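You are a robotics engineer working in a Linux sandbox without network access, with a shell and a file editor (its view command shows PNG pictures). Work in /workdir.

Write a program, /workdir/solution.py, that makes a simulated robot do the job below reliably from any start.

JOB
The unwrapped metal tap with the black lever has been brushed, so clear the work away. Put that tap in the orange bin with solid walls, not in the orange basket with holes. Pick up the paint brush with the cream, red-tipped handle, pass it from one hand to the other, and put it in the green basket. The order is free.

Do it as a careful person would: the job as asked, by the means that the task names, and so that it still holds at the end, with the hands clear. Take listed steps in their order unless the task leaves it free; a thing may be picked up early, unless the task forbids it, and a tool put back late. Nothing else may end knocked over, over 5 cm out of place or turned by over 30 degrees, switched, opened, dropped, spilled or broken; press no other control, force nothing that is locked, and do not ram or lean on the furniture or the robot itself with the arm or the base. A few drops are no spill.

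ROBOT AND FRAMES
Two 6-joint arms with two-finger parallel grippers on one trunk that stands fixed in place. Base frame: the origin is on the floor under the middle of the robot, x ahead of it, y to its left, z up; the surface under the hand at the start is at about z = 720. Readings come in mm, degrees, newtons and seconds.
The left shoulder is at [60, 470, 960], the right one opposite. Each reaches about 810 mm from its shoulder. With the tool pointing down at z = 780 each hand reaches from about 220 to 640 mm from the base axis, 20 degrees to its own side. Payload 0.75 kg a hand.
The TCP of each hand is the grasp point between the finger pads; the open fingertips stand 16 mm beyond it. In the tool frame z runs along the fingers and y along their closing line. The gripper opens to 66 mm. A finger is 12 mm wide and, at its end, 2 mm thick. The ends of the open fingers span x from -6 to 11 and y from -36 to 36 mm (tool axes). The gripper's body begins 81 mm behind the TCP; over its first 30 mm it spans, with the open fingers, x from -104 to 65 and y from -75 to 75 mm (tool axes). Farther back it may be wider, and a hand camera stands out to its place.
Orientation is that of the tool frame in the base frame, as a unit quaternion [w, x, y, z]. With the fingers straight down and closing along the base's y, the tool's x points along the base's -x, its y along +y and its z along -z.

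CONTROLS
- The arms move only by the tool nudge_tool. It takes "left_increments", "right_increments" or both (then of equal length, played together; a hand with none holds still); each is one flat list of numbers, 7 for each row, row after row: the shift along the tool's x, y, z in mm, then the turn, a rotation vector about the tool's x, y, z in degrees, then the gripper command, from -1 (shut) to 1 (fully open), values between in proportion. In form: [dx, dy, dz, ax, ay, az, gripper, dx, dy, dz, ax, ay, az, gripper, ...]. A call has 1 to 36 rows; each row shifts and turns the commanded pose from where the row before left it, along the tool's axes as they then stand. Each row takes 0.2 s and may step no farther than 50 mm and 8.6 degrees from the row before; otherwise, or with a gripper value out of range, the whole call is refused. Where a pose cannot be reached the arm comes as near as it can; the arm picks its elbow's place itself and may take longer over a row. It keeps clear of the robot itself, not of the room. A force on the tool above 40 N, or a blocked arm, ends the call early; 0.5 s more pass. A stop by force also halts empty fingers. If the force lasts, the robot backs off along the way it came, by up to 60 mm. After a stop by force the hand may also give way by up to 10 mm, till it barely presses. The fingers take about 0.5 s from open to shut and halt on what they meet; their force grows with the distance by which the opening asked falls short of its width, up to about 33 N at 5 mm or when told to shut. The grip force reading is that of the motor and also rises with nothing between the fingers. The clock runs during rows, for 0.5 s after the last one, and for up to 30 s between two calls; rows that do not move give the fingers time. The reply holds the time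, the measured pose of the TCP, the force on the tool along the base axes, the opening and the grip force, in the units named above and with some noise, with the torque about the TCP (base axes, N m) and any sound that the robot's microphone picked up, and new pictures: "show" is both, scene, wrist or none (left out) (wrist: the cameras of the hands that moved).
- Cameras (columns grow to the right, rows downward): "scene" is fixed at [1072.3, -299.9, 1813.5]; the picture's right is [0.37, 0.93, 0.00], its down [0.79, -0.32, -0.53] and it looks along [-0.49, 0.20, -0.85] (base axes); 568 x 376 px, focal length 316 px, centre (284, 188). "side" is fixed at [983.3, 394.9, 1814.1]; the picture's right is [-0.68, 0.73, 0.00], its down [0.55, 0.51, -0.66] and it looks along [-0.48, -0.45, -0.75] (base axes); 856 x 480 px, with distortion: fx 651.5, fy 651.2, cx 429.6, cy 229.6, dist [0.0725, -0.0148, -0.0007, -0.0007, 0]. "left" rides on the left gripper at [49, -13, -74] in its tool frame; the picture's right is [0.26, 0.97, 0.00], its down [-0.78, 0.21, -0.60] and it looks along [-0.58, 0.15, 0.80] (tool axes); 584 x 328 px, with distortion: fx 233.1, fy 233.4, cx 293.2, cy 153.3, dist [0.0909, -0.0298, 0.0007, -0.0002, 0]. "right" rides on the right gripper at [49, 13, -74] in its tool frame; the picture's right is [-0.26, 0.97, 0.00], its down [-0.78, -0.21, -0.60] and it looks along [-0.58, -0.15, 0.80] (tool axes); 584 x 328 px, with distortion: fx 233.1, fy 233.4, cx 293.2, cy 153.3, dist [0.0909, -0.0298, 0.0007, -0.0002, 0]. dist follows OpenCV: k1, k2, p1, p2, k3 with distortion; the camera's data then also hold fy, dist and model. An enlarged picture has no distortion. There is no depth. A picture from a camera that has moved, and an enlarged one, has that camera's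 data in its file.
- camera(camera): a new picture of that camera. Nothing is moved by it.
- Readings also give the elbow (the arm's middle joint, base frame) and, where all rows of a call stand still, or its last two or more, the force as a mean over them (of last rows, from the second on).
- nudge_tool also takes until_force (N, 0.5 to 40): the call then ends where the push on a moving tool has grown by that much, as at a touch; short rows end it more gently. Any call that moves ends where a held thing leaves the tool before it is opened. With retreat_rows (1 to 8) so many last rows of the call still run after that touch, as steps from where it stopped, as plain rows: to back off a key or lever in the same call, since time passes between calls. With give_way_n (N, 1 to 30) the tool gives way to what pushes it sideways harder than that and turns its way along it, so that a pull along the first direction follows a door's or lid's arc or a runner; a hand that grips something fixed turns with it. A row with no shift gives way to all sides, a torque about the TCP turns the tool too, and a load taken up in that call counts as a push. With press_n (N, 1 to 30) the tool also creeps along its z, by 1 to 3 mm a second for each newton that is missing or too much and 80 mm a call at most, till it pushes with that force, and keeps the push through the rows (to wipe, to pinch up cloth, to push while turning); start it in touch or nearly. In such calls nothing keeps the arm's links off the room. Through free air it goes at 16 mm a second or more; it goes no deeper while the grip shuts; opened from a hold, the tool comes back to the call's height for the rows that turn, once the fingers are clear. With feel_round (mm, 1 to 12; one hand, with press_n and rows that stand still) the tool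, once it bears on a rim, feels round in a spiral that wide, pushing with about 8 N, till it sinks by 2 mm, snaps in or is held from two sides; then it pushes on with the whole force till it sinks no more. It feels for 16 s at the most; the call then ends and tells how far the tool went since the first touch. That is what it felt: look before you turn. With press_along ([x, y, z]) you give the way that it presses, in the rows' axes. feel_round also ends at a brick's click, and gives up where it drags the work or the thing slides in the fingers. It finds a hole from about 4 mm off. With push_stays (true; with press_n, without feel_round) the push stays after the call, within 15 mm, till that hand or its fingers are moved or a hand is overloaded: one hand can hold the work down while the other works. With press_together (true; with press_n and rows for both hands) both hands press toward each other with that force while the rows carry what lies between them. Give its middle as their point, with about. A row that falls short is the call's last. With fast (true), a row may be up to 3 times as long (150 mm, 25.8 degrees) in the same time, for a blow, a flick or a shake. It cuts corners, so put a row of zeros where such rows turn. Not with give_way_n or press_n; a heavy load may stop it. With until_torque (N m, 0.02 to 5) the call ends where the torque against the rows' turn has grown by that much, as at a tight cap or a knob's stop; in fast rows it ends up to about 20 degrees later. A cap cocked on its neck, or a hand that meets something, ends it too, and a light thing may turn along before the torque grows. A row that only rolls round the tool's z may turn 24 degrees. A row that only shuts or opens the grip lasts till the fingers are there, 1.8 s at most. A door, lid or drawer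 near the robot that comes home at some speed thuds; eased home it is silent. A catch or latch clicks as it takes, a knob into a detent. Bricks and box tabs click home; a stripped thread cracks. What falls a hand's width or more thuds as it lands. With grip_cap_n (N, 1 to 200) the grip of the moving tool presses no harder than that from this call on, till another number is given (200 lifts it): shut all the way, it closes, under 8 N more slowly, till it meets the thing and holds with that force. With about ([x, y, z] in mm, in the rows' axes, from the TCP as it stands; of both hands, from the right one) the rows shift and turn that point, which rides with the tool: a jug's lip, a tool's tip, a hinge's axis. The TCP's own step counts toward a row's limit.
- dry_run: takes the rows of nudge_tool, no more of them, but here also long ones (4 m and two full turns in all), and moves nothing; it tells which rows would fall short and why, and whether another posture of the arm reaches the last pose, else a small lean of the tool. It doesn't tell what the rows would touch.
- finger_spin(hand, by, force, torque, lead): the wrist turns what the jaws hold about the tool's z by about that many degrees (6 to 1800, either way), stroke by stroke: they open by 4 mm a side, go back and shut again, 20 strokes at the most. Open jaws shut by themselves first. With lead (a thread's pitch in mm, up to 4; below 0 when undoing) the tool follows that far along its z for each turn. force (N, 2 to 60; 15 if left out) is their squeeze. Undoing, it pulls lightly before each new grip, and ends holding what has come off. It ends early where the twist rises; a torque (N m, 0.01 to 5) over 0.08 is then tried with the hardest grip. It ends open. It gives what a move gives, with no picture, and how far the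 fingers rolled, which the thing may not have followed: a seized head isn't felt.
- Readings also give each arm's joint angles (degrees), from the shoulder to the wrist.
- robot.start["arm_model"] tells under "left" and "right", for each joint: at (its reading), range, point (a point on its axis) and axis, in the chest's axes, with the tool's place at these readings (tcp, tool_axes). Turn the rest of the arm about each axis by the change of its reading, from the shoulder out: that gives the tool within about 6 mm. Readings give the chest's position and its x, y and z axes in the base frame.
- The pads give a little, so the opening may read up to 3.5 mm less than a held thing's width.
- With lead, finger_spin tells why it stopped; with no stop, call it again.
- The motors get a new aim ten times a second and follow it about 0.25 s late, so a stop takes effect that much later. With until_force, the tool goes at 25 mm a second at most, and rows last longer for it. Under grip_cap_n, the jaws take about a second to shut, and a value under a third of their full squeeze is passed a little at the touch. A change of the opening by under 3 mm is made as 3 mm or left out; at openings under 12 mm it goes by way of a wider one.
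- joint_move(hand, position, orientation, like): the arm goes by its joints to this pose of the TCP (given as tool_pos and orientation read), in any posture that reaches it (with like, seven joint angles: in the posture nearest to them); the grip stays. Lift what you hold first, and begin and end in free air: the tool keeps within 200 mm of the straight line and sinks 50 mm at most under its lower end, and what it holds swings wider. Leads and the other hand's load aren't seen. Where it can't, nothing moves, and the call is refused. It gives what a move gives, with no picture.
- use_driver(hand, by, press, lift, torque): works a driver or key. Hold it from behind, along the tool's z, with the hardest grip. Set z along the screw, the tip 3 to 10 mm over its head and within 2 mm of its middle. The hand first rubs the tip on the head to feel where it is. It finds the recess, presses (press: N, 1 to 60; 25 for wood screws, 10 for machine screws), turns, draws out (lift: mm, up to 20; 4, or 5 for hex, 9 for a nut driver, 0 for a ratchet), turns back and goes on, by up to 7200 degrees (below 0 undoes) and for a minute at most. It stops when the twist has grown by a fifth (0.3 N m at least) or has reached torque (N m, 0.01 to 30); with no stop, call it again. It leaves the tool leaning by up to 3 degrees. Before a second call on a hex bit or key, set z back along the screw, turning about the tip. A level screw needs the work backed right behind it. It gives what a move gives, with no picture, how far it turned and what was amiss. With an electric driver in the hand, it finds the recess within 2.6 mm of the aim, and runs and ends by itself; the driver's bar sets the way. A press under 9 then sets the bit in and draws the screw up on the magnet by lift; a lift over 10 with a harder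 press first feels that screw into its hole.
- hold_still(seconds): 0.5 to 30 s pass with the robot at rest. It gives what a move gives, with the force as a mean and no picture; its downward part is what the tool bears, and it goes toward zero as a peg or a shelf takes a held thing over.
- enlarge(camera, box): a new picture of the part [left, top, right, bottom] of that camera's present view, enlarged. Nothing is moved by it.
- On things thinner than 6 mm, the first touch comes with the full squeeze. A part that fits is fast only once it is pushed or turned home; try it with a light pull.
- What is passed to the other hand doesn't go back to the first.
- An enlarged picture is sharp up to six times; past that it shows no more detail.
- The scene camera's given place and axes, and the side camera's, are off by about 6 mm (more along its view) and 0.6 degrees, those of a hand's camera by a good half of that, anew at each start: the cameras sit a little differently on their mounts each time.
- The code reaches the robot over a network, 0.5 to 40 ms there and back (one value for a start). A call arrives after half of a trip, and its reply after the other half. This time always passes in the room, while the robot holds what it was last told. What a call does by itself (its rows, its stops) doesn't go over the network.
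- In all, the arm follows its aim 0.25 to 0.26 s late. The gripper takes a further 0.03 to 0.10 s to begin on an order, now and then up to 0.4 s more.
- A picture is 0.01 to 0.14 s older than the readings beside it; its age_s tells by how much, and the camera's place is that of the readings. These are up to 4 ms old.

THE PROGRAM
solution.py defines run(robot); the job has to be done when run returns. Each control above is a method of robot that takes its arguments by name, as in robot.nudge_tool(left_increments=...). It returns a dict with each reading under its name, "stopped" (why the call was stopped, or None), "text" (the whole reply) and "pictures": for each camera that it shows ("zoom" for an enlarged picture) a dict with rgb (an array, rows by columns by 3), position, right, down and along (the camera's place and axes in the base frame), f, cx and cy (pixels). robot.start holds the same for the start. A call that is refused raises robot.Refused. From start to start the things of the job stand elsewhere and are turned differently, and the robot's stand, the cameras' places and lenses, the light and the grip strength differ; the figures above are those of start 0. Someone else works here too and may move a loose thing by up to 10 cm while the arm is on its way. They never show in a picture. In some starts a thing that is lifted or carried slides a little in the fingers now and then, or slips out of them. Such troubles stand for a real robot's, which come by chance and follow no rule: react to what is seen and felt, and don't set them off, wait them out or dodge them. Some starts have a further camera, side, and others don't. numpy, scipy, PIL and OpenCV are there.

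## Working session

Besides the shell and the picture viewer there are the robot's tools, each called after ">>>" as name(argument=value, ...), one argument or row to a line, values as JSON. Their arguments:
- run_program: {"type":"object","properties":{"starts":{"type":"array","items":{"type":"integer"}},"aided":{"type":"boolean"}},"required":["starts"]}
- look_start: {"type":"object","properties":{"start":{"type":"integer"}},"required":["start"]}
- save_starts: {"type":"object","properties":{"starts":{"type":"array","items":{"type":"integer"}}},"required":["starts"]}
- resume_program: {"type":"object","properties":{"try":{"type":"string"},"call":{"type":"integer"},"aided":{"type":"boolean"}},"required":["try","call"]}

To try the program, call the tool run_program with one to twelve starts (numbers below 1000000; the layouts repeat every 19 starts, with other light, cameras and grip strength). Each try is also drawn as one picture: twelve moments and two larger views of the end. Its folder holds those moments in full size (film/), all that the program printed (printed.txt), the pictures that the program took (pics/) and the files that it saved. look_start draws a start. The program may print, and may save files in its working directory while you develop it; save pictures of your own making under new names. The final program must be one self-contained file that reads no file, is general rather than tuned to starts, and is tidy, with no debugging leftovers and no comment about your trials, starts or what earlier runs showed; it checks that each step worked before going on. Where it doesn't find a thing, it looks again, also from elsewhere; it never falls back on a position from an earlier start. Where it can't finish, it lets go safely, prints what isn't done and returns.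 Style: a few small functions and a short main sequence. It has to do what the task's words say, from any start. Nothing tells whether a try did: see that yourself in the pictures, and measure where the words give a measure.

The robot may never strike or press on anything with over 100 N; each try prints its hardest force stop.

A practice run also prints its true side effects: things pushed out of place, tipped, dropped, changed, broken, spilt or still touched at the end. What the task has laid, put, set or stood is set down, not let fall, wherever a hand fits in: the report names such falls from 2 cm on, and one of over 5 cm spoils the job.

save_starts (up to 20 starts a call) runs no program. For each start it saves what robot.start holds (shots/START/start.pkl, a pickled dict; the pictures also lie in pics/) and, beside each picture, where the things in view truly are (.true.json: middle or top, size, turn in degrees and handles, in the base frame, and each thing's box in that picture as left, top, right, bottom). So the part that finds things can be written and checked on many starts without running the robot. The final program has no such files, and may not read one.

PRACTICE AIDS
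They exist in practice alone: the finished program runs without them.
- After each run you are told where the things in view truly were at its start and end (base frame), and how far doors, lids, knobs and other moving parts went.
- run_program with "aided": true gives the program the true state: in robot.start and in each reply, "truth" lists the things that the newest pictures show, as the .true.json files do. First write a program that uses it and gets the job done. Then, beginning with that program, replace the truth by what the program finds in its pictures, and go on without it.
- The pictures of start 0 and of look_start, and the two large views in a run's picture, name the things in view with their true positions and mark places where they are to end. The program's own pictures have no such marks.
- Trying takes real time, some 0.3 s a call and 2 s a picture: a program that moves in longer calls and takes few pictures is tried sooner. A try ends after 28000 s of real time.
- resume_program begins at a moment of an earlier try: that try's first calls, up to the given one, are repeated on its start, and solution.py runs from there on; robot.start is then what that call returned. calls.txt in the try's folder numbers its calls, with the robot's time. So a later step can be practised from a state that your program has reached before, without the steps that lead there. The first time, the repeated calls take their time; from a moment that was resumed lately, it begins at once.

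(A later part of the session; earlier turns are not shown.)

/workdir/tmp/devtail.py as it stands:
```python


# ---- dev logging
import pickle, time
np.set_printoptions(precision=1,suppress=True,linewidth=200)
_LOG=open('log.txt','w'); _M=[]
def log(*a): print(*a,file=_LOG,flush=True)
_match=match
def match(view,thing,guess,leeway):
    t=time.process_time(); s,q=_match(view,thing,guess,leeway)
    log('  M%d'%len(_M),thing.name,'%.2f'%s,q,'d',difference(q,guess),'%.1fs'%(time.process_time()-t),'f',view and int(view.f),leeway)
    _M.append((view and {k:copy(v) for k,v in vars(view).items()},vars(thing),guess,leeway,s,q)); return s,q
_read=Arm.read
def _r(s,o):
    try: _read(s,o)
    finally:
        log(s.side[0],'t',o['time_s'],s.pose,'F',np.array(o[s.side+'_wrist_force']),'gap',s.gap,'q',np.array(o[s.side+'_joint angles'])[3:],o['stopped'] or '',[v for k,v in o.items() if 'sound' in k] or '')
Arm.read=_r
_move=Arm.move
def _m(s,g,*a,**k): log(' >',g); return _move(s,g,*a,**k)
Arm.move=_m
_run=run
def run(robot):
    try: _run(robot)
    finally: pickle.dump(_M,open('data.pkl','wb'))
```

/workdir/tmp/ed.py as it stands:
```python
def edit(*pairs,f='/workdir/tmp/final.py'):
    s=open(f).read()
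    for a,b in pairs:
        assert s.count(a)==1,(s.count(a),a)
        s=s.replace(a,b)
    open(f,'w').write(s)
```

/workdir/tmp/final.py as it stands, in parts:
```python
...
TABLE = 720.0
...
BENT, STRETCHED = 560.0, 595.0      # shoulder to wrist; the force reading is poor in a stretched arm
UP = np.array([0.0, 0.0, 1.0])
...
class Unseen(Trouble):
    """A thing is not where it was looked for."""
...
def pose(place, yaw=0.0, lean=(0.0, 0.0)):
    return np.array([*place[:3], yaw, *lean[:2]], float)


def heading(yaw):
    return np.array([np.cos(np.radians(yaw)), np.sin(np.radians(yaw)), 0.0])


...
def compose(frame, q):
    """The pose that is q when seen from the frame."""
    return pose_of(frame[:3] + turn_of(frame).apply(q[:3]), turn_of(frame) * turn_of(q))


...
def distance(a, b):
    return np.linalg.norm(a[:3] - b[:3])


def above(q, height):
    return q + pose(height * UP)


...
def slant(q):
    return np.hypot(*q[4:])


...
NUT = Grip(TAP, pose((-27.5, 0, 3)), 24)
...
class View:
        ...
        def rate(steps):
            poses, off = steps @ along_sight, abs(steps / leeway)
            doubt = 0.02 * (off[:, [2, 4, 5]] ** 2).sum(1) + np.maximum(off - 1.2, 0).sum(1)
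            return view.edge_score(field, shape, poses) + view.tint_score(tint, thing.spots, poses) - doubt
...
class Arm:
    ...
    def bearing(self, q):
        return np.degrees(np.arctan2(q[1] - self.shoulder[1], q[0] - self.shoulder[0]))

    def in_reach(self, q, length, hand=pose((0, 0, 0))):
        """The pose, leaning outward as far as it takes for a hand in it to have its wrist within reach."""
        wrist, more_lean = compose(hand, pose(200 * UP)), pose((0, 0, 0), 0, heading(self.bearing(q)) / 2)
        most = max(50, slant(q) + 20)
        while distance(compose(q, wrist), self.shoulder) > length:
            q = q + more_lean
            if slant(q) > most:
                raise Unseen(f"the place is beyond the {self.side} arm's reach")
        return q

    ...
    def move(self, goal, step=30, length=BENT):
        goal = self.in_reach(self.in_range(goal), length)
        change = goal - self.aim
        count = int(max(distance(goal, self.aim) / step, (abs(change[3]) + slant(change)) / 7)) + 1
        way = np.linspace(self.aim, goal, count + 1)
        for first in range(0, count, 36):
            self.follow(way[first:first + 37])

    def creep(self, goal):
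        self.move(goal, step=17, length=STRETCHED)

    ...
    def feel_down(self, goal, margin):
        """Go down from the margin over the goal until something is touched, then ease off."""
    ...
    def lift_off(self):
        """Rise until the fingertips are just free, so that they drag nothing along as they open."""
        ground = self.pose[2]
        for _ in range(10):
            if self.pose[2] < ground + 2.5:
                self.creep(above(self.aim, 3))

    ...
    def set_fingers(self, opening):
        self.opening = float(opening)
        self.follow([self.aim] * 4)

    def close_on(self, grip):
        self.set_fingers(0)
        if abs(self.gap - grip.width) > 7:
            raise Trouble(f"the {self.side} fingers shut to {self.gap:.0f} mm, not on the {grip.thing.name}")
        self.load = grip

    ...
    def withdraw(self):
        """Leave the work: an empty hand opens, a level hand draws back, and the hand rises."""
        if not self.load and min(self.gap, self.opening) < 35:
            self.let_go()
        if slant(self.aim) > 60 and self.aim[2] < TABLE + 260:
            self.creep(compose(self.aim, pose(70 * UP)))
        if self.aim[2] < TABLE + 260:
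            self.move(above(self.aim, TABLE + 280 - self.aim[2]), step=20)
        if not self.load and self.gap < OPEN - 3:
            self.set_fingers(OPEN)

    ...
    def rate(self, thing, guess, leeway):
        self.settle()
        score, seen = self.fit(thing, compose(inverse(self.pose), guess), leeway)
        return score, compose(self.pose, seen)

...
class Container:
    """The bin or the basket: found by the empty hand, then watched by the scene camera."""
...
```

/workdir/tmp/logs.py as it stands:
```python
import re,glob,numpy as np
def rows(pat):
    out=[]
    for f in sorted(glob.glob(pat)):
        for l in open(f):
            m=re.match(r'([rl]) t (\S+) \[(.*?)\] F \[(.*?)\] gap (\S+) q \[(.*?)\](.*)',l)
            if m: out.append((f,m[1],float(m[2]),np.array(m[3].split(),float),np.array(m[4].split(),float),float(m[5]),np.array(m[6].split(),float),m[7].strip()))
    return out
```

```bash
cd /workdir/tmp; sed -i "s/^ 'c480'/ 'r20w':[('for _ in range(5):\\\\n        score','for _ in range(20):\\\\n        score'),('spread * 0.4))','spread * 0.7))')],\n 'r20v':[('for _ in range(5):\\\\n        score','for share in np.linspace(1.2,0.3,20):\\\\n        score'),('spread * 0.4))','spread * share))')],\n 'c480'/" v33.py; (timeout 570 python3 v33.py r20w > o1.txt &  timeout 570 python3 v33.py r20v > o2.txt; wait); cat o1.txt o2.txt
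```

```text
r20w 1.36s miss 3 of 129 [('013_start777215', 7, [0.59, 0.59, 0.58, 0.42, 0.59, 0.59, 0.58, 0.59, 0.43, 0.58, 0.59, 0.59]), ('013_start777215', 10, [0.59, 0.59, 0.59, 0.59, 0.58, 0.59, 0.6, 0.59, 0.6, 0.6, 0.6, 0.44])]
r20v 1.39s miss 2 of 129 [('013_start777215', 7, [0.59, 0.59, 0.58, 0.59, 0.59, 0.59, 0.58, 0.59, 0.43, 0.58, 0.59, 0.59]), ('013_start777215', 10, [0.59, 0.59, 0.59, 0.59, 0.44, 0.59, 0.6, 0.59, 0.6, 0.6, 0.6, 0.58])]
```

```bash
cd /workdir/tmp; cat > e21.py <<'EOF'
from ed import edit
edit(
('for _ in range(5):\n        score','for _ in range(14):\n        score'),
('spread * 0.4))','spread * 0.75))'),
('''OPEN = 66.0
''','''OPEN = 66.0
LIKELY = 0.85                       # the share of a sure score from which a fit is worth another look
'''),
('''        score, seen = self.rate(thing, guess, leeway)
        if score < thing.sure:
            raise Unseen(f"the {self.side} camera does not show the {thing.name}")
        return seen
''','''        for _ in range(3):
            score, seen = self.rate(thing, guess, leeway)
            if score > thing.sure:
                return seen
            if score < LIKELY * thing.sure:
                break
        raise Unseen(f"the {self.side} camera does not show the {thing.name}")
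'''),
('if score < 0.85 * thing.sure or','if score < LIKELY * thing.sure or'),
('''    arm.feel_down(arm.free_place, 10)
    arm.close_on(grip)
''','''    arm.feel_down(arm.free_place, 10)
    arm.set_fingers(grip.width + 8)
    if arm.gap > grip.width + 12:
        arm.lift_off()      # a fingertip may be caught on the ground or its edge
    arm.close_on(grip)
'''),
('"""Rise until the fingertips are just free, so that they drag nothing along as they open."""','"""Rise until the fingertips are just free, so that they neither catch nor drag as they move."""'),
)
EOF
python3 e21.py; cat > dev_move.py <<'EOF'

# dev only: hand the program stale places, as if the thing had been moved
_R=np.random.default_rng(int(time.time()*1000)%100000); _used=set()
_mode={n:_R.choice(['hint','vantage','last']) for n in ('tap','brush')}; _mode['green basket']=_R.choice(['hint','later']); _mode['orange bin']='none'
def _off(q,name,lo=30):
    _used.add(name); d=pose(heading(_R.uniform(0,360))*_R.uniform(lo,100),_R.uniform(-25,25))
    if q[0]+d[0]>480 or q[0]+d[0]<300: d[0]*=-1
    print('MOVE',name,_mode[name],d); log('INJECT',name,d); return q+d
_hints=hints
def hints(arm,thing):
    for h in _hints(arm,thing):
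        yield _off(h,thing.name,60) if _mode[thing.name]=='hint' and thing.name not in _used else h
_pick=pick
def pick(arm,grip,seen):
    n=grip.thing.name
    if n in _used or _mode[n]=='hint': return _pick(arm,grip,seen)
    if _mode[n]=='vantage': return _pick(arm,grip,_off(seen,n,15))
    _fd=arm.feel_down
    def fd(goal,margin):
        del arm.feel_down
        g=goal+(_off(goal,n,10)-goal)*0.5
        arm.creep(above(g,52)); return _fd(g,margin)
    arm.feel_down=fd
    return _pick(arm,grip,seen)
_init=Container.__init__
def _i(s,arm,thing):
    _init(s,arm,thing)
    if _mode[thing.name]=='later':
        d=_off(s.pose,thing.name)-s.pose; s.pose=s.pose+d; s.watched=s.watched+d
Container.__init__=_i
EOF
cat final.py devtail.py dev_move.py > ../solution.py
```

```text
(no output)
```

>>> run_program(
  starts=[84,85,86,87,88,89,90,91],
)

```text
start 84: the program ran to its end; ended at 219 s after 150 calls; force stops 0; side effects: none; picture: runs/014_start84/film.png
truly, at the start (base frame, mm): black-lever tap middle [346.0, -337.0, 733.0], turned -146.0 degrees; parts bin middle [773.0, -335.0, 887.0], turned -93.0 degrees; paint brush middle [391.0, -138.0, 726.0], turned 34.0 degrees; plastic basket middle [386.0, 247.0, 769.0], turned -20.0 degrees; black-lever tap handle middle [356.0, -382.0, 729.0], turned to 0.0 degrees (shut 0.0, open 90.0); ball valve middle [388.0, -460.0, 738.0], turned -90.0 degrees
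truly, at the end (base frame, mm): black-lever tap middle [744.0, -325.0, 852.0], turned -4.0 degrees; parts bin middle [773.0, -335.0, 887.0], turned -93.0 degrees; paint brush middle [382.0, 252.0, 729.0], turned 71.0 degrees; plastic basket middle [386.0, 247.0, 769.0], turned -20.0 degrees; ball valve middle [388.0, -460.0, 738.0], turned -90.0 degrees; ball valve handle middle [418.0, -460.0, 730.0], turned to 0.0 degrees (shut 0.0, open 90.0); hinge leaf middle [679.0, -314.0, 840.0], turned to -0.0 degrees (shut 0.0, open 175.0); butt hinge middle [700.0, -316.0, 840.0], turned -94.0 degrees; small bag of hinges middle [697.0, -324.0, 833.0]; tap flange middle [698.0, -365.0, 826.0], turned -87.0 degrees; butt hinge middle [701.0, -315.0, 836.0], turned -94.0 degrees; butt hinge middle [703.0, -315.0, 831.0], turned -94.0 degrees
truly, parts that move: black-lever tap handle turns from 0 (shut) to 90 (open) degrees: 0 at the start, 0 to 0 on the way, 0 at the end; ball valve handle turns from 0 (shut) to 90 (open) degrees: 0 at the start, 0 to 0 on the way, 0 at the end; hinge leaf turns from 0 (shut) to 175 (open) degrees: -0 at the start, -0 to -0 on the way, -0 at the end; long-lever tap handle turns from 0 (shut) to 90 (open) degrees: 0 at the start, 0 to 0.1 on the way, 0.1 at the end; hinge leaf turns from 0 (shut) to 175 (open) degrees: -0 at the start, -0 to -0 on the way, -0 at the end; hinge leaf turns from 0 (shut) to 175 (open) degrees: 0.4 at the start, 0.4 to 0.4 on the way, 0.4 at the end; valve box lid turns from 0 (shut) to 170 (open) degrees: -0 at the start, -0 to -0 on the way, -0 at the end
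MOVE tap vantage [56.2 24.   0.  -2.3  0.   0. ]
Trouble: the right camera does not show the tap
MOVE green basket hint [-83.3  23.1   0.  -21.5   0.    0. ]
MOVE brush hint [ 35.5 -60.9   0.   12.9   0.    0. ]

start 85: the program ran to its end; ended at 242 s after 182 calls; force stops 0; side effects: none; picture: runs/014_start85/film.png
truly, at the start (base frame, mm): black-lever tap middle [350.0, -346.0, 733.0], turned -137.0 degrees; parts bin middle [773.0, -335.0, 887.0], turned -93.0 degrees; paint brush middle [422.0, -15.0, 726.0], turned -172.0 degrees; plastic basket middle [372.0, 321.0, 769.0], turned -10.0 degrees
truly, at the end (base frame, mm): black-lever tap middle [738.0, -334.0, 852.0], turned 6.0 degrees; parts bin middle [773.0, -335.0, 887.0], turned -93.0 degrees; paint brush middle [367.0, 322.0, 729.0], turned 82.0 degrees; plastic basket middle [371.0, 321.0, 769.0], turned -10.0 degrees; ball valve middle [388.0, -460.0, 738.0], turned -90.0 degrees; ball valve handle middle [418.0, -460.0, 730.0], turned to 0.0 degrees (shut 0.0, open 90.0); hinge leaf middle [680.0, -318.0, 839.0], turned to -0.0 degrees (shut 0.0, open 175.0); tap flange middle [695.0, -373.0, 826.0], turned -90.0 degrees; butt hinge middle [701.0, -320.0, 840.0], turned -97.0 degrees; small bag of hinges middle [699.0, -333.0, 833.0]
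truly, parts that move: black-lever tap handle turns from 0 (shut) to 90 (open) degrees: 0 at the start, 0 to 0.6 on the way, 0.6 at the end; ball valve handle turns from 0 (shut) to 90 (open) degrees: 0 at the start, 0 to 0 on the way, 0 at the end; hinge leaf turns from 0 (shut) to 175 (open) degrees: -0 at the start, -0 to -0 on the way, -0 at the end; long-lever tap handle turns from 0 (shut) to 90 (open) degrees: 0 at the start, 0 to 0.1 on the way, 0.1 at the end; hinge leaf turns from 0 (shut) to 175 (open) degrees: -0 at the start, -0 to -0 on the way, -0 at the end; hinge leaf turns from 0 (shut) to 175 (open) degrees: -0 at the start, -0 to -0 on the way, -0 at the end; valve box lid turns from 0 (shut) to 170 (open) degrees: -0 at the start, -0 to -0 on the way, -0 at the end
MOVE tap last [ 59.8 -53.7   0.   -3.6   0.    0. ]
Trouble: the right fingers shut to 0 mm, not on the tap
MOVE green basket hint [ 64.6  64.1   0.  -18.    0.    0. ]
MOVE brush last [ 42.3  53.2   0.  -21.9   0.    0. ]
Trouble: the right fingers shut to 0 mm, not on the brush

start 86: the program ran to its end; ended at 270 s after 185 calls; force stops 0; side effects: none; picture: runs/014_start86/film.png
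truly, at the start (base frame, mm): black-lever tap middle [354.0, -271.0, 733.0], turned 63.0 degrees; parts bin middle [773.0, -334.0, 887.0], turned -93.0 degrees; paint brush middle [348.0, -76.0, 726.0], turned 39.0 degrees; plastic basket middle [410.0, 276.0, 769.0], turned -171.0 degrees; black-lever tap handle middle [324.0, -236.0, 729.0], turned to 0.0 degrees (shut 0.0, open 90.0)
truly, at the end (base frame, mm): black-lever tap middle [739.0, -326.0, 853.0], turned -2.0 degrees; parts bin middle [774.0, -334.0, 887.0], turned -93.0 degrees; paint brush middle [401.0, 276.0, 729.0], turned 100.0 degrees; plastic basket middle [410.0, 276.0, 769.0], turned -171.0 degrees; ball valve middle [388.0, -460.0, 738.0], turned -90.0 degrees; ball valve handle middle [418.0, -460.0, 730.0], turned to 0.0 degrees (shut 0.0, open 90.0); hinge leaf middle [681.0, -314.0, 839.0], turned to -0.0 degrees (shut 0.0, open 175.0); tap flange middle [696.0, -365.0, 826.0], turned -87.0 degrees; small bag of hinges middle [698.0, -325.0, 833.0]; butt hinge middle [702.0, -315.0, 841.0], turned -94.0 degrees; butt hinge middle [703.0, -315.0, 837.0], turned -92.0 degrees; butt hinge middle [706.0, -315.0, 831.0], turned -92.0 degrees
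truly, parts that move: black-lever tap handle turns from 0 (shut) to 90 (open) degrees: 0 at the start, 0 to 0.1 on the way, 0.1 at the end; ball valve handle turns from 0 (shut) to 90 (open) degrees: 0 at the start, 0 to 0 on the way, 0 at the end; hinge leaf turns from 0 (shut) to 175 (open) degrees: -0 at the start, -0 to -0 on the way, -0 at the end; long-lever tap handle turns from 0 (shut) to 90 (open) degrees: 0 at the start, 0 to 0.1 on the way, 0.1 at the end; valve box lid turns from 0 (shut) to 170 (open) degrees: -0 at the start, -0 to -0 on the way, -0 at the end
MOVE tap vantage [92.  35.6  0.  15.   0.   0. ]
Trouble: the right camera does not show the tap
MOVE green basket later [-49.   48.8   0.  -23.1   0.    0. ]
MOVE brush hint [ 86.6 -44.9   0.  -11.4   0.    0. ]
Trouble: the green basket has been moved

start 87: the program ran to its end; ended at 233 s after 174 calls; force stops 0; side effects: none; picture: runs/014_start87/film.png
truly, at the start (base frame, mm): black-lever tap middle [397.0, -224.0, 733.0], turned 78.0 degrees; parts bin middle [773.0, -335.0, 887.0], turned -93.0 degrees; paint brush middle [366.0, -13.0, 726.0], turned -141.0 degrees; plastic basket middle [394.0, 319.0, 769.0], turned -174.0 degrees; black-lever tap handle middle [359.0, -198.0, 729.0], turned to 0.0 degrees (shut 0.0, open 90.0)
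truly, at the end (base frame, mm): black-lever tap middle [738.0, -330.0, 852.0], turned 2.0 degrees; parts bin middle [774.0, -335.0, 887.0], turned -93.0 degrees; paint brush middle [391.0, 312.0, 729.0], turned 95.0 degrees; plastic basket middle [394.0, 319.0, 769.0], turned -174.0 degrees; ball valve middle [388.0, -460.0, 738.0], turned -90.0 degrees; ball valve handle middle [418.0, -460.0, 730.0], turned to 0.0 degrees (shut 0.0, open 90.0); hinge leaf middle [681.0, -312.0, 840.0], turned to -0.0 degrees (shut 0.0, open 175.0); small bag of hinges middle [697.0, -324.0, 834.0]; butt hinge middle [702.0, -313.0, 840.0], turned -95.0 degrees; tap flange middle [700.0, -364.0, 825.0], turned -87.0 degrees
truly, parts that move: black-lever tap handle turns from 0 (shut) to 90 (open) degrees: 0 at the start, 0 to 0.1 on the way, 0.1 at the end; ball valve handle turns from 0 (shut) to 90 (open) degrees: 0 at the start, 0 to 0 on the way, 0 at the end; hinge leaf turns from 0 (shut) to 175 (open) degrees: -0 at the start, -0 to -0 on the way, -0 at the end; long-lever tap handle turns from 0 (shut) to 90 (open) degrees: 0 at the start, 0 to 0.1 on the way, 0.1 at the end; hinge leaf turns from 0 (shut) to 175 (open) degrees: -0 at the start, -0 to -0 on the way, -0 at the end; hinge leaf turns from 0 (shut) to 175 (open) degrees: 0 at the start, 0 to 0 on the way, 0 at the end; valve box lid turns from 0 (shut) to 170 (open) degrees: -0 at the start, -0 to -0 on the way, -0 at the end
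MOVE tap vantage [-38.7  44.9   0.    0.3   0.    0. ]
Trouble: the right camera does not show the tap
MOVE green basket later [-64.8  51.    0.  -22.5   0.    0. ]
MOVE brush last [73.9 45.5  0.  12.6  0.   0. ]
Trouble: the right fingers shut to 15 mm, not on the brush
Trouble: the green basket has been moved

start 88: the program ran to its end; ended at 236 s after 170 calls; force stops 0; side effects: none; picture: runs/014_start88/film.png
truly, at the start (base frame, mm): black-lever tap middle [339.0, -314.0, 733.0], turned -170.0 degrees; parts bin middle [773.0, -284.0, 887.0], turned -93.0 degrees; paint brush middle [398.0, -16.0, 726.0], turned -131.0 degrees; plastic basket middle [389.0, 288.0, 769.0], turned 5.0 degrees; black-lever tap handle middle [329.0, -359.0, 729.0], turned to 0.0 degrees (shut 0.0, open 90.0)
truly, at the end (base frame, mm): black-lever tap middle [742.0, -280.0, 852.0], turned 0.0 degrees; parts bin middle [773.0, -285.0, 887.0], turned -93.0 degrees; paint brush middle [374.0, 292.0, 729.0], turned 97.0 degrees; plastic basket middle [386.0, 288.0, 769.0], turned 5.0 degrees; ball valve middle [388.0, -410.0, 738.0], turned -90.0 degrees; ball valve handle middle [418.0, -410.0, 730.0], turned to 0.0 degrees (shut 0.0, open 90.0); hinge leaf middle [682.0, -260.0, 841.0], turned to -0.0 degrees (shut 0.0, open 175.0); sleeved blue-sticker tap middle [700.0, -459.0, 837.0], turned 91.0 degrees; tap flange middle [698.0, -313.0, 826.0], turned -90.0 degrees; small bag of hinges middle [698.0, -273.0, 833.0]
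truly, parts that move: black-lever tap handle turns from 0 (shut) to 90 (open) degrees: 0 at the start, 0 to 0 on the way, 0 at the end; ball valve handle turns from 0 (shut) to 90 (open) degrees: 0 at the start, 0 to 0 on the way, 0 at the end; hinge leaf turns from 0 (shut) to 175 (open) degrees: -0 at the start, -0 to -0 on the way, -0 at the end; long-lever tap handle turns from 0 (shut) to 90 (open) degrees: 0 at the start, 0 to 0.1 on the way, 0.1 at the end; hinge leaf turns from 0 (shut) to 175 (open) degrees: -0 at the start, -0 to -0 on the way, -0 at the end; hinge leaf turns from 0 (shut) to 175 (open) degrees: 4.7 at the start, 4.7 to 4.7 on the way, 4.7 at the end; valve box lid turns from 0 (shut) to 170 (open) degrees: -0 at the start, -0 to -0 on the way, -0 at the end
MOVE tap vantage [ 62.4 -29.8   0.  -10.8   0.    0. ]
Trouble: the right camera does not show the tap
MOVE green basket hint [-6.9 86.4  0.  22.9  0.   0. ]
MOVE brush vantage [-58.2 -53.2   0.    9.2   0.    0. ]
Trouble: the right camera does not show the brush

start 89: the program ran to its end; ended at 200 s after 145 calls; force stops 0; side effects: none; picture: runs/014_start89/film.png
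truly, at the start (base frame, mm): black-lever tap middle [445.0, -302.0, 733.0], turned 88.0 degrees; parts bin middle [773.0, -334.0, 887.0], turned -93.0 degrees; paint brush middle [427.0, -106.0, 726.0], turned 46.0 degrees; plastic basket middle [398.0, 281.0, 769.0], turned -169.0 degrees; black-lever tap handle middle [403.0, -283.0, 729.0], turned to 0.0 degrees (shut 0.0, open 90.0)
truly, at the end (base frame, mm): black-lever tap middle [747.0, -327.0, 850.0], turned 5.0 degrees; parts bin middle [773.0, -335.0, 887.0], turned -93.0 degrees; paint brush middle [387.0, 277.0, 729.0], turned 98.0 degrees; plastic basket middle [399.0, 281.0, 769.0], turned -169.0 degrees; ball valve middle [388.0, -460.0, 738.0], turned -90.0 degrees; ball valve handle middle [418.0, -460.0, 730.0], turned to 0.0 degrees (shut 0.0, open 90.0); hinge leaf middle [680.0, -312.0, 842.0], turned to -0.0 degrees (shut 0.0, open 175.0); small bag of hinges middle [697.0, -324.0, 834.0]; tap flange middle [696.0, -365.0, 826.0], turned -90.0 degrees; butt hinge middle [701.0, -314.0, 839.0], turned -94.0 degrees; butt hinge middle [701.0, -314.0, 835.0], turned -94.0 degrees
truly, parts that move: black-lever tap handle turns from 0 (shut) to 90 (open) degrees: 0 at the start, 0 to 0.1 on the way, 0.1 at the end; ball valve handle turns from 0 (shut) to 90 (open) degrees: 0 at the start, 0 to 0 on the way, 0 at the end; hinge leaf turns from 0 (shut) to 175 (open) degrees: -0 at the start, -0 to -0 on the way, -0 at the end; long-lever tap handle turns from 0 (shut) to 90 (open) degrees: 0 at the start, 0 to 0.1 on the way, 0.1 at the end; hinge leaf turns from 0 (shut) to 175 (open) degrees: -0 at the start, -0 to -0 on the way, -0 at the end; hinge leaf turns from 0 (shut) to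 175 (open) degrees: -0 at the start, -0 to -0 on the way, -0 at the end; valve box lid turns from 0 (shut) to 170 (open) degrees: -0 at the start, -0 to -0 on the way, -0 at the end
MOVE tap hint [-39.9 -60.3   0.   22.3   0.    0. ]
MOVE green basket later [ 47.4  31.4   0.  -14.1   0.    0. ]
MOVE brush last [-12.6 -20.4   0.   13.6   0.    0. ]
Trouble: the green basket has been moved

start 90: the program ran to its end; ended at 138 s after 95 calls; force stops 0; side effects: spare basket is still touched; picture: runs/014_start90/film.png
truly, at the start (base frame, mm): black-lever tap middle [405.0, -247.0, 733.0], turned 126.0 degrees; parts bin middle [773.0, -334.0, 887.0], turned -93.0 degrees; paint brush middle [404.0, -29.0, 726.0], turned 57.0 degrees; plastic basket middle [397.0, 263.0, 769.0], turned 167.0 degrees; black-lever tap handle middle [360.0, -259.0, 729.0], turned to 0.0 degrees (shut 0.0, open 90.0)
truly, at the end (base frame, mm): black-lever tap middle [758.0, -325.0, 852.0], turned 0.0 degrees; parts bin middle [774.0, -334.0, 887.0], turned -93.0 degrees; paint brush middle [404.0, -29.0, 726.0], turned 57.0 degrees; plastic basket middle [401.0, 282.0, 769.0], turned 168.0 degrees; rubber band middle [715.0, 256.0, 821.0]; wooden footstool middle [708.0, 285.0, 770.0], turned -55.0 degrees; soap dish middle [673.0, -131.0, 863.0], turned -88.0 degrees; sleeved brass tap middle [706.0, -131.0, 897.0], turned 84.0 degrees; sleeved red-dot chrome tap middle [726.0, -134.0, 861.0], turned 93.0 degrees; sleeved round-knob tap middle [734.0, -111.0, 934.0], turned -20.0 degrees; sleeved lime-handled tap middle [709.0, -201.0, 888.0], turned 177.0 degrees; valve box middle [784.0, -142.0, 839.0], turned -92.0 degrees; sleeved yellow-handled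 tap middle [774.0, -130.0, 913.0], turned 65.0 degrees; sleeved blue-dot chrome tap middle [779.0, -137.0, 876.0], turned -89.0 degrees; parts bin middle [776.0, -143.0, 887.0], turned -91.0 degrees
truly, parts that move: black-lever tap handle turns from 0 (shut) to 90 (open) degrees: 0 at the start, 0 to 0 on the way, -0 at the end; ball valve handle turns from 0 (shut) to 90 (open) degrees: 0 at the start, 0 to 0 on the way, 0 at the end; hinge leaf turns from 0 (shut) to 175 (open) degrees: -0 at the start, -0 to -0 on the way, -0 at the end; long-lever tap handle turns from 0 (shut) to 90 (open) degrees: 0 at the start, 0 to 0.5 on the way, 0.5 at the end; hinge leaf turns from 0 (shut) to 175 (open) degrees: -0 at the start, -0 to -0 on the way, -0 at the end; hinge leaf turns from 0 (shut) to 175 (open) degrees: 0 at the start, 0 to 0 on the way, 0 at the end; valve box lid turns from 0 (shut) to 170 (open) degrees: -0 at the start, -0 to -0 on the way, -0 at the end
MOVE tap last [ 25.  -31.3   0.    7.3   0.    0. ]
MOVE green basket hint [-56.   61.1   0.  -22.    0.    0. ]
MOVE brush vantage [12.4 93.   0.  -2.2  0.   0. ]
Trouble: the right camera does not show the brush
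Trouble: the place is beyond the right arm's reach
Trouble: the place is beyond the right arm's reach
Trouble: the place is beyond the right arm's reach
Trouble: the place is beyond the right arm's reach
Trouble: the place is beyond the right arm's reach
Trouble: the place is beyond the right arm's reach
Trouble: the place is beyond the right arm's reach
NOT DONE: passing the brush over and putting it in the green basket (it went wrong each time)
Trouble: the place is beyond the right arm's reach
Trouble: the place is beyond the right arm's reach
Trouble: the place is beyond the right arm's reach
Trouble: the place is beyond the right arm's reach
Trouble: the place is beyond the right arm's reach
Trouble: the place is beyond the right arm's reach
Trouble: the place is beyond the right arm's reach
Trouble: the place is beyond the right arm's reach
NOT DONE: clearing the hands after the brush (it went wrong each time)

start 91: the program ran to its end; ended at 230 s after 171 calls; force stops 1, the hardest at 45 N; side effects: none; picture: runs/014_start91/film.png
truly, at the start (base frame, mm): black-lever tap middle [330.0, -240.0, 733.0], turned -18.0 degrees; parts bin middle [773.0, -334.0, 887.0], turned -93.0 degrees; paint brush middle [339.0, -48.0, 726.0], turned 63.0 degrees; plastic basket middle [397.0, 247.0, 769.0], turned 169.0 degrees; black-lever tap handle middle [360.0, -205.0, 729.0], turned to 0.0 degrees (shut 0.0, open 90.0)
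truly, at the end (base frame, mm): black-lever tap middle [738.0, -317.0, 852.0], turned -1.0 degrees; parts bin middle [774.0, -334.0, 887.0], turned -93.0 degrees; paint brush middle [399.0, 249.0, 729.0], turned 78.0 degrees; plastic basket middle [397.0, 247.0, 769.0], turned 169.0 degrees; ball valve middle [388.0, -460.0, 738.0], turned -90.0 degrees; ball valve handle middle [418.0, -460.0, 730.0], turned to 0.0 degrees (shut 0.0, open 90.0); hinge leaf middle [680.0, -311.0, 839.0], turned to -0.0 degrees (shut 0.0, open 175.0); butt hinge middle [701.0, -312.0, 840.0], turned -94.0 degrees; small bag of hinges middle [697.0, -319.0, 833.0]; tap flange middle [698.0, -362.0, 826.0], turned -90.0 degrees; butt hinge middle [701.0, -312.0, 836.0], turned -93.0 degrees; butt hinge middle [704.0, -312.0, 832.0], turned -94.0 degrees
truly, parts that move: black-lever tap handle turns from 0 (shut) to 90 (open) degrees: 0 at the start, 0 to 0 on the way, 0 at the end; ball valve handle turns from 0 (shut) to 90 (open) degrees: 0 at the start, 0 to 0 on the way, 0 at the end; hinge leaf turns from 0 (shut) to 175 (open) degrees: -0 at the start, -0 to -0 on the way, -0 at the end; long-lever tap handle turns from 0 (shut) to 90 (open) degrees: 0 at the start, 0 to 0.1 on the way, 0.1 at the end; hinge leaf turns from 0 (shut) to 175 (open) degrees: -0 at the start, -0 to -0 on the way, -0 at the end; hinge leaf turns from 0 (shut) to 175 (open) degrees: -0 at the start, -0 to -0 on the way, -0 at the end; valve box lid turns from 0 (shut) to 170 (open) degrees: -0 at the start, -0 to -0 on the way, -0 at the end
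MOVE tap last [ 7.8 60.8  0.  18.5  0.   0. ]
Trouble: stopped in row 2 (right hand): the force on the tool passed its limit at 45 N (the readings are from after the stop); the commanded pose is now the measured one
MOVE green basket hint [ 51.5 -53.4   0.  -17.6   0.    0. ]
MOVE brush vantage [-35.7  59.    0.    6.7   0.    0. ]
Trouble: the right camera does not show the brush
```

```bash
cd /workdir/runs; tail -14 014_start90/log.txt | cut -c1-170; echo; grep -B8 -A4 "stopped in row" 014_start91/log.txt | cut -c1-150; echo; grep -A30 "INJECT tap" 014_start90/log.txt | cut -c1-130
```

```text
 > [ 442.4  117.3 1000.  -115.1   17.5   26.8]
 > [ 442.4  117.3 1000.  -115.1   17.5   26.8]
 > [ 442.4  117.3 1000.  -115.1   17.5   26.8]
 > [ 442.4  117.3 1000.  -115.1   17.5   26.8]
 > [ 442.4  117.3 1000.  -115.1   17.5   26.8]
 > [ 442.4  117.3 1000.  -115.1   17.5   26.8]
 > [ 442.4  117.3 1000.  -115.1   17.5   26.8]
 > [ 442.4  117.3 1000.  -115.1   17.5   26.8]
 > [ 442.4  117.3 1000.  -115.1   17.5   26.8]
 > [ 442.4  117.3 1000.  -115.1   17.5   26.8]
 > [ 442.4  117.3 1000.  -115.1   17.5   26.8]
 > [ 442.4  117.3 1000.  -115.1   17.5   26.8]
 > [ 442.4  117.3 1000.  -115.1   17.5   26.8]
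 > [ 442.4  117.3 1000.  -115.1   17.5   26.8]

INJECT tap [ 7.8 60.8  0.  18.5  0.   0. ]
 > [ 308.5 -206.5  789.3  -16.7    0.     0. ]
r t 28.4 [ 307.3 -211.4  786.4  -17.2   -0.4   -0.3] F [-6.8 -8.7  2.4] gap 47.9 q [118.2   0.2  40.4  63.2]  
 > [ 308.5 -206.5  771.3  -16.7    0.     0. ]
r t 29.4 [ 307.3 -210.1  769.8  -16.8   -0.3   -0.4] F [-2.3 -4.1  4.7] gap 47.9 q [118.1   0.   37.9  63.2]  
 > [ 309.7 -202.9  758.9  -16.5    0.3    0.4]
r t 30.1 [ 306.2 -204.4  765.9  -16.8   -0.2    0.3] F [-12.7  -9.5  28.9] gap 49.0 q [117.9   0.6  36.8  63.3]  
 > [ 312.  -204.9  740.3  -16.4    0.5    0.2]
r t 31.0 [ 307.4 -199.2  765.2  -16.8    0.6    1.1] F [1.9 2.9 0.1] gap 47.9 q [117.7   0.5  35.6  63.8] stopped in row 2 (right hand): the force on 
 > [ 307.4 -199.2 1000.   -16.8    0.6    1.1]
r t 34.0 [ 306.9 -200.7  989.8  -16.6   -0.6   -0.3] F [ 0.8  2.  -7.9] gap 47.9 q [100.    0.3  77.6  63.8]  
r t 35.1 [ 306.6 -200.8  990.7  -16.6   -0.6   -0.1] F [ 1.6  1.7 -7.7] gap 66.1 q [99.9  0.3 77.7 63.8]  
r t 36.4 [ 333.6 -377.8 1071.9   -0.1   -1.3   -0.5] F [11.7  5.2  4.2] gap 66.1 q [101.3   0.1  92.5  18.6]  

INJECT tap [ 25.  -31.3   0.    7.3   0.    0. ]
 > [ 431.9 -288.4  789.4  129.4    0.     0. ]
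r t 28.3 [ 426.2 -288.8  785.1  129.2   -0.6   -0.5] F [-10.4  -4.6   4.7] gap 48.0 q [ 105.5   -0.4   46.5 -102.6]  
 > [ 431.9 -288.4  771.4  129.4    0.     0. ]
r t 29.2 [ 426.5 -289.1  767.8  129.3   -0.8   -0.6] F [-10.8  -4.2   5.3] gap 48.0 q [ 105.4   -0.3   44.3 -102.8]  
 > [ 437.3 -287.6  761.   129.5    0.8    0.6]
r t 29.9 [ 431.9 -289.2  757.7  129.4   -0.3   -0. ] F [-7.5 -3.1  6. ] gap 48.0 q [ 105.     0.1   42.4 -103.6]  
 > [ 437.3 -286.8  750.8  129.6    1.1    0.6]
r t 30.7 [ 434.8 -287.6  749.8  129.4    0.6    0.4] F [ 0.6 -0.4  5.3] gap 48.0 q [ 104.9    0.1   40.3 -103.6]  
 > [ 437.3 -286.8  747.8  129.6    1.1    0.6]
r t 31.4 [ 434.2 -288.   745.3  129.4    0.5    0.3] F [-1.9 -1.2  5.3] gap 48.0 q [ 104.9    0.1   39.9 -103.7]  
 > [ 437.3 -286.8  744.8  129.6    1.1    0.6]
r t 32.1 [ 434.8 -287.8  743.1  129.4    0.6    0.4] F [-1.2 -1.1  5.5] gap 48.0 q [ 104.9    0.1   39.4 -103.7]  
 > [ 437.3 -286.8  741.8  129.6    1.1    0.6]
r t 32.8 [ 433.1 -288.6  739.2  129.4    0.4    0.2] F [-8.4 -4.   5.7] gap 48.0 q [ 104.9    0.1   39.3 -103.7]  
 > [ 437.3 -286.8  738.8  129.6    1.1    0.6]
r t 33.5 [ 432.9 -288.5  736.2  129.4    0.2    0.2] F [-7.5 -3.5  7.3] gap 48.0 q [ 104.9    0.1   38.9 -103.7]  
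 > [ 437.3 -286.8  735.8  129.6    1.1    0.6]
r t 34.3 [ 433.  -288.4  736.1  129.4    0.3    0.3] F [-12.3  -4.3  12.9] gap 48.4 q [ 104.9    0.1   38.8 -103.7]  
 > [ 437.3 -286.8  739.8  129.6    1.1    0.6]
r t 35.0 [ 433.  -288.5  736.1  129.4    0.3    0.3] F [-3.1 -1.5  6.3] gap 48.4 q [ 104.9    0.1   38.8 -103.6]  
r t 36.3 [ 432.9 -288.9  736.1  129.5    0.3    0.1] F [-5.3 -2.3  3.9] gap 32.4 q [ 104.9   -0.1   38.9 -103.6]  
r t 37.6 [ 433.9 -288.5  736.1  129.7    0.5    0.3] F [2.  1.8 3.5] gap 17.2 q [ 104.9    0.    38.6 -103.8]  
 > [ 437.3 -286.8  829.8  129.6    1.1    0.6]
r t 39.4 [ 427.  -290.9  807.2  129.6   -1.5   -0.7] F [ -1.1  -1.6 -11.1] gap 16.8 q [ 104.3    0.    50.9 -103.6]  
 > [ 430.  -324.3  860.    -4.9    0.     0. ]
r t 43.9 [ 425.7 -325.   841.    -4.6   -2.3   -0.9] F [13.   5.6 -8.4] gap 16.8 q [106.    0.1  55.9  26.1]  
 > [ 524.2 -313.1 1017.6   -4.9   24.9   -2.1]
r t 45.8 [ 522.6 -313.2  990.1   -4.8   21.5   -3.1] F [  0.4  -1.1 -10.3] gap 16.8 q [ 87.6 -12.9  60.3  32.6]  
 > [ 701.9 -324.3  992.6   -4.9   24.9   -2.1]
r t 47.5 [ 695.6 -323.4  976.9   -5.    39.3    1.1] F [-24.1  -5.7  -3.3] gap 16.8 q [ 58.2 -12.3  46.3  26.1]  
```

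```bash
cd /workdir/runs; grep -A9 "INJECT brush" 014_start90/log.txt | cut -c1-170; cd ../tmp; cat > v34.py <<'EOF'
from logs import *
import collections
R=rows('../runs/01[0134]_*/log.txt')
# deepest brush pick pose per run
seen=set()
for f,s,t,q,F,g,j,x in R:
    if s=='r' and 32<g<36 and q[2]<760 and t>60 and f not in seen:
        seen.add(f); print(f[8:22],q, 'slant %.0f'%np.hypot(*q[4:]),'elbow',j[0])
EOF
python3 v34.py | sort -k9 | awk 'NR%1==0' | grep -v "slant [0-9] "
```

```text
INJECT brush [12.4 93.   0.  -2.2  0.   0. ]
 > [ 442.4  117.3  780.1 -126.2    0.     0. ]
r t 136.5 [ 439.5  110.6  770.1 -115.2   16.6   25.4] F [-16.3 -25.2   6.3] gap 65.6 q [ 35.1  -0.1  45.8 172.1]  
r t 137.5 [ 439.9  111.9  769.8 -115.2   16.9   25.6] F [-18.1 -26.9   4.7] gap 65.6 q [ 34.5  -0.2  45.8 172.1]  
  M29 brush 0.18 [ 45.2  -5.9 -24.8 177.7  28.4  -4.9] d [-16.2   6.3  -1.7   8.7  -1.9  -0.4] 1.1s f 241 (22, 22, 14, 12, 12)
 > [ 442.4  117.3 1000.  -115.1   17.5   26.8]
 > [ 442.4  117.3 1000.  -115.1   17.5   26.8]
 > [ 442.4  117.3 1000.  -115.1   17.5   26.8]
 > [ 442.4  117.3 1000.  -115.1   17.5   26.8]
 > [ 442.4  117.3 1000.  -115.1   17.5   26.8]
```

View /workdir/runs/014_start90/film.png

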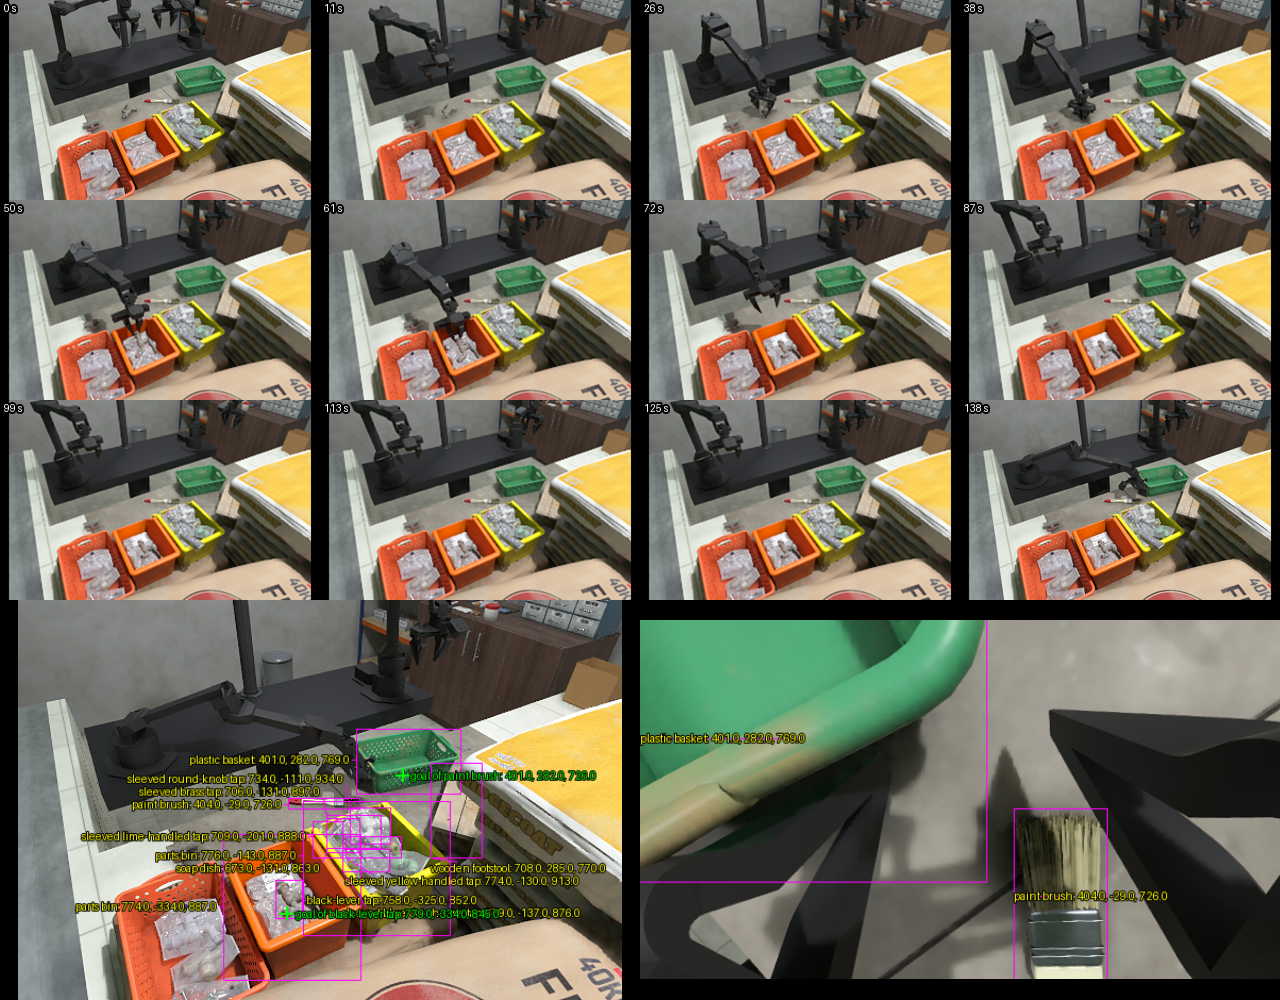

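```bash
cd /workdir/tmp; cat > e22.py <<'EOF'
from ed import edit
edit(
('''    def in_reach(self, q, length, hand=pose((0, 0, 0))):
''','''    def stretch(self, q):
        """How far the wrist is from the shoulder with the hand in this pose."""
        return distance(compose(q, pose(200 * UP)), self.shoulder)

    def in_reach(self, q, length, hand=pose((0, 0, 0))):
'''),
('''        wrist, more_lean = compose(hand, pose(200 * UP)), pose((0, 0, 0), 0, heading(self.bearing(q)) / 2)
        most = max(50, slant(q) + 20)
        while distance(compose(q, wrist), self.shoulder) > length:
            q = q + more_lean
            if slant(q) > most:
''','''        while self.stretch(compose(q, hand)) > length:
            q = q + pose((0, 0, 0), 0, heading(self.bearing(q)) / 2)
            if slant(q) > 50:
'''),
('''            self.move(above(self.aim, TABLE + 280 - self.aim[2]), step=20)
''','''            goal = above(self.aim, TABLE + 280 - self.aim[2])
            while self.stretch(goal) > BENT:
                goal = goal - pose(heading(self.bearing(goal)))
            self.move(goal, step=20)
'''),
('if abs(self.gap - grip.width) > 7:','if abs(self.gap - grip.width) > 6:'),
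)
EOF
python3 e22.py; (cat final.py devtail.py dev_move.py; cat <<'EOF'
_mode.update({'brush':'vantage','tap':'hint','green basket':'later'})
_off0=_off
def _off(q,name,lo=30):
    if name!='brush': return _off0(q,name,lo)
    _used.add(name); print('MOVE brush'); return q+pose((30,70,0))
EOF
) > ../solution.py
```

```text
(no output)
```

>>> run_program(
  starts=[90,98],
)

```text
start 90: the program ran to its end; ended at 355 s after 207 calls; force stops 0; side effects: none; picture: runs/015_start90/film.png
truly, at the start (base frame, mm): black-lever tap middle [405.0, -247.0, 733.0], turned 126.0 degrees; parts bin middle [773.0, -334.0, 887.0], turned -93.0 degrees; paint brush middle [404.0, -29.0, 726.0], turned 57.0 degrees; plastic basket middle [397.0, 263.0, 769.0], turned 167.0 degrees; black-lever tap handle middle [360.0, -259.0, 729.0], turned to 0.0 degrees (shut 0.0, open 90.0)
truly, at the end (base frame, mm): black-lever tap middle [735.0, -329.0, 853.0], turned 1.0 degrees; parts bin middle [775.0, -334.0, 887.0], turned -93.0 degrees; paint brush middle [389.0, 271.0, 729.0], turned 77.0 degrees; plastic basket middle [397.0, 269.0, 769.0], turned 168.0 degrees; ball valve middle [388.0, -460.0, 738.0], turned -90.0 degrees; ball valve handle middle [418.0, -460.0, 730.0], turned to 0.0 degrees (shut 0.0, open 90.0); hinge leaf middle [680.0, -313.0, 837.0], turned to -0.0 degrees (shut 0.0, open 175.0); small bag of hinges middle [696.0, -326.0, 833.0]; tap flange middle [697.0, -365.0, 826.0], turned -88.0 degrees; butt hinge middle [701.0, -314.0, 840.0], turned -93.0 degrees
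truly, parts that move: black-lever tap handle turns from 0 (shut) to 90 (open) degrees: 0 at the start, 0 to 0 on the way, 0 at the end; ball valve handle turns from 0 (shut) to 90 (open) degrees: 0 at the start, 0 to 0 on the way, 0 at the end; hinge leaf turns from 0 (shut) to 175 (open) degrees: -0 at the start, -0 to -0 on the way, -0 at the end; valve box lid turns from 0 (shut) to 170 (open) degrees: -0 at the start, -0 to -0 on the way, -0 at the end; long-lever tap handle turns from 0 (shut) to 90 (open) degrees: 0 at the start, 0 to 0.1 on the way, 0 at the end
MOVE tap hint [ 49.3 -83.8   0.    8.5   0.    0. ]
MOVE green basket later [ 19.1 -35.8   0.  -12.6   0.    0. ]
MOVE brush
Trouble: the right camera does not show the brush
Trouble: the green basket has been moved

start 98: the program ran to its end; ended at 364 s after 202 calls; force stops 0; side effects: none; picture: runs/015_start98/film.png
truly, at the start (base frame, mm): black-lever tap middle [467.0, -320.0, 733.0], turned -153.0 degrees; parts bin middle [773.0, -385.0, 887.0], turned -93.0 degrees; paint brush middle [358.0, -146.0, 726.0], turned 44.0 degrees; plastic basket middle [354.0, 178.0, 769.0], turned 3.0 degrees; black-lever tap handle middle [471.0, -366.0, 729.0], turned to 0.0 degrees (shut 0.0, open 90.0)
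truly, at the end (base frame, mm): black-lever tap middle [745.0, -375.0, 850.0], turned -3.0 degrees; parts bin middle [773.0, -385.0, 887.0], turned -93.0 degrees; paint brush middle [363.0, 167.0, 729.0], turned 90.0 degrees; plastic basket middle [354.0, 177.0, 769.0], turned 4.0 degrees; ball valve middle [388.0, -510.0, 738.0], turned -90.0 degrees; ball valve handle middle [418.0, -510.0, 730.0], turned to 0.0 degrees (shut 0.0, open 90.0); hinge leaf middle [679.0, -362.0, 842.0], turned to -0.0 degrees (shut 0.0, open 175.0); small bag of hinges middle [696.0, -374.0, 833.0]; butt hinge middle [700.0, -363.0, 839.0], turned -93.0 degrees; sleeved lime-handled tap middle [709.0, -251.0, 888.0], turned 177.0 degrees; soap dish middle [673.0, -181.0, 863.0], turned -88.0 degrees
truly, parts that move: black-lever tap handle turns from 0 (shut) to 90 (open) degrees: 0 at the start, 0 to 0 on the way, 0 at the end; ball valve handle turns from 0 (shut) to 90 (open) degrees: 0 at the start, 0 to 0 on the way, 0 at the end; hinge leaf turns from 0 (shut) to 175 (open) degrees: -0 at the start, -0 to -0 on the way, -0 at the end; valve box lid turns from 0 (shut) to 170 (open) degrees: -0 at the start, -0 to -0 on the way, -0 at the end; long-lever tap handle turns from 0 (shut) to 90 (open) degrees: 0 at the start, 0 to 0.1 on the way, 0.1 at the end; hinge leaf turns from 0 (shut) to 175 (open) degrees: -0 at the start, -0 to -0 on the way, -0 at the end; hinge leaf turns from 0 (shut) to 175 (open) degrees: 0.2 at the start, 0.2 to 0.2 on the way, 0.2 at the end; hinge leaf turns from 0 (shut) to 175 (open) degrees: 3.1 at the start, 3.1 to 3.1 on the way, 3.1 at the end
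MOVE tap hint [-46.  -75.3   0.  -23.2   0.    0. ]
MOVE green basket later [25.1 16.8  0.  21.1  0.   0. ]
MOVE brush
Trouble: the right camera does not show the brush
Trouble: the green basket has been moved
```

```bash
cd /workdir/tmp; cat > e23.py <<'EOF'
from ed import edit
edit(
('def hints(arm, thing):','def hints(arm, thing, zones):'),
('    for zone in thing.zones:\n','    for zone in zones:\n'),
('''def find(arm, thing):
    for _ in range(2):
        for hint in hints(arm, thing):
''','''def find(arm, thing):
    """The thing's pose, from a search that takes in more zones each time round."""
    for count in (1, len(thing.zones) // 2, len(thing.zones)):
        for hint in hints(arm, thing, thing.zones[:count]):
'''),
)
EOF
python3 e23.py; sed -i 's/def hints(arm,thing):/def hints(arm,thing,z):/; s/_hints(arm,thing)/_hints(arm,thing,z)/' dev_move.py; cat > dev_slide.py <<'EOF'

# dev only: grip off the planned place, as if the thing had slid
_R=np.random.default_rng(int(time.time()*1000)%100000); _used=set()
_pick=pick
def pick(arm,grip,seen):
    if id(grip) not in _used:
        _used.add(id(grip)); _fd=arm.feel_down
        d=pose((_R.uniform(-3,3) if grip is NUT else _R.uniform(-10,10),0,_R.uniform(0,0.1)),0,(_R.choice([-1,1])*_R.uniform(15,25),0)); print('SLIDE',grip.thing.name,d)
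        def fd(goal,margin):
            del arm.feel_down
            return _fd(compose(goal,d),margin)
        arm.feel_down=fd
    return _pick(arm,grip,seen)
_meet=meet
def meet(arm,brush):
    _meet(arm,brush)
    d=pose((_R.uniform(-20,0),0,0),0,(_R.choice([-1,1])*_R.uniform(12,22),0)); print('SLIDE neck',d)
    arm.creep(compose(arm.aim,d*[-1,1,1,1,1,1]))
EOF
cat final.py devtail.py dev_slide.py > ../solution.py
```

```text
(no output)
```

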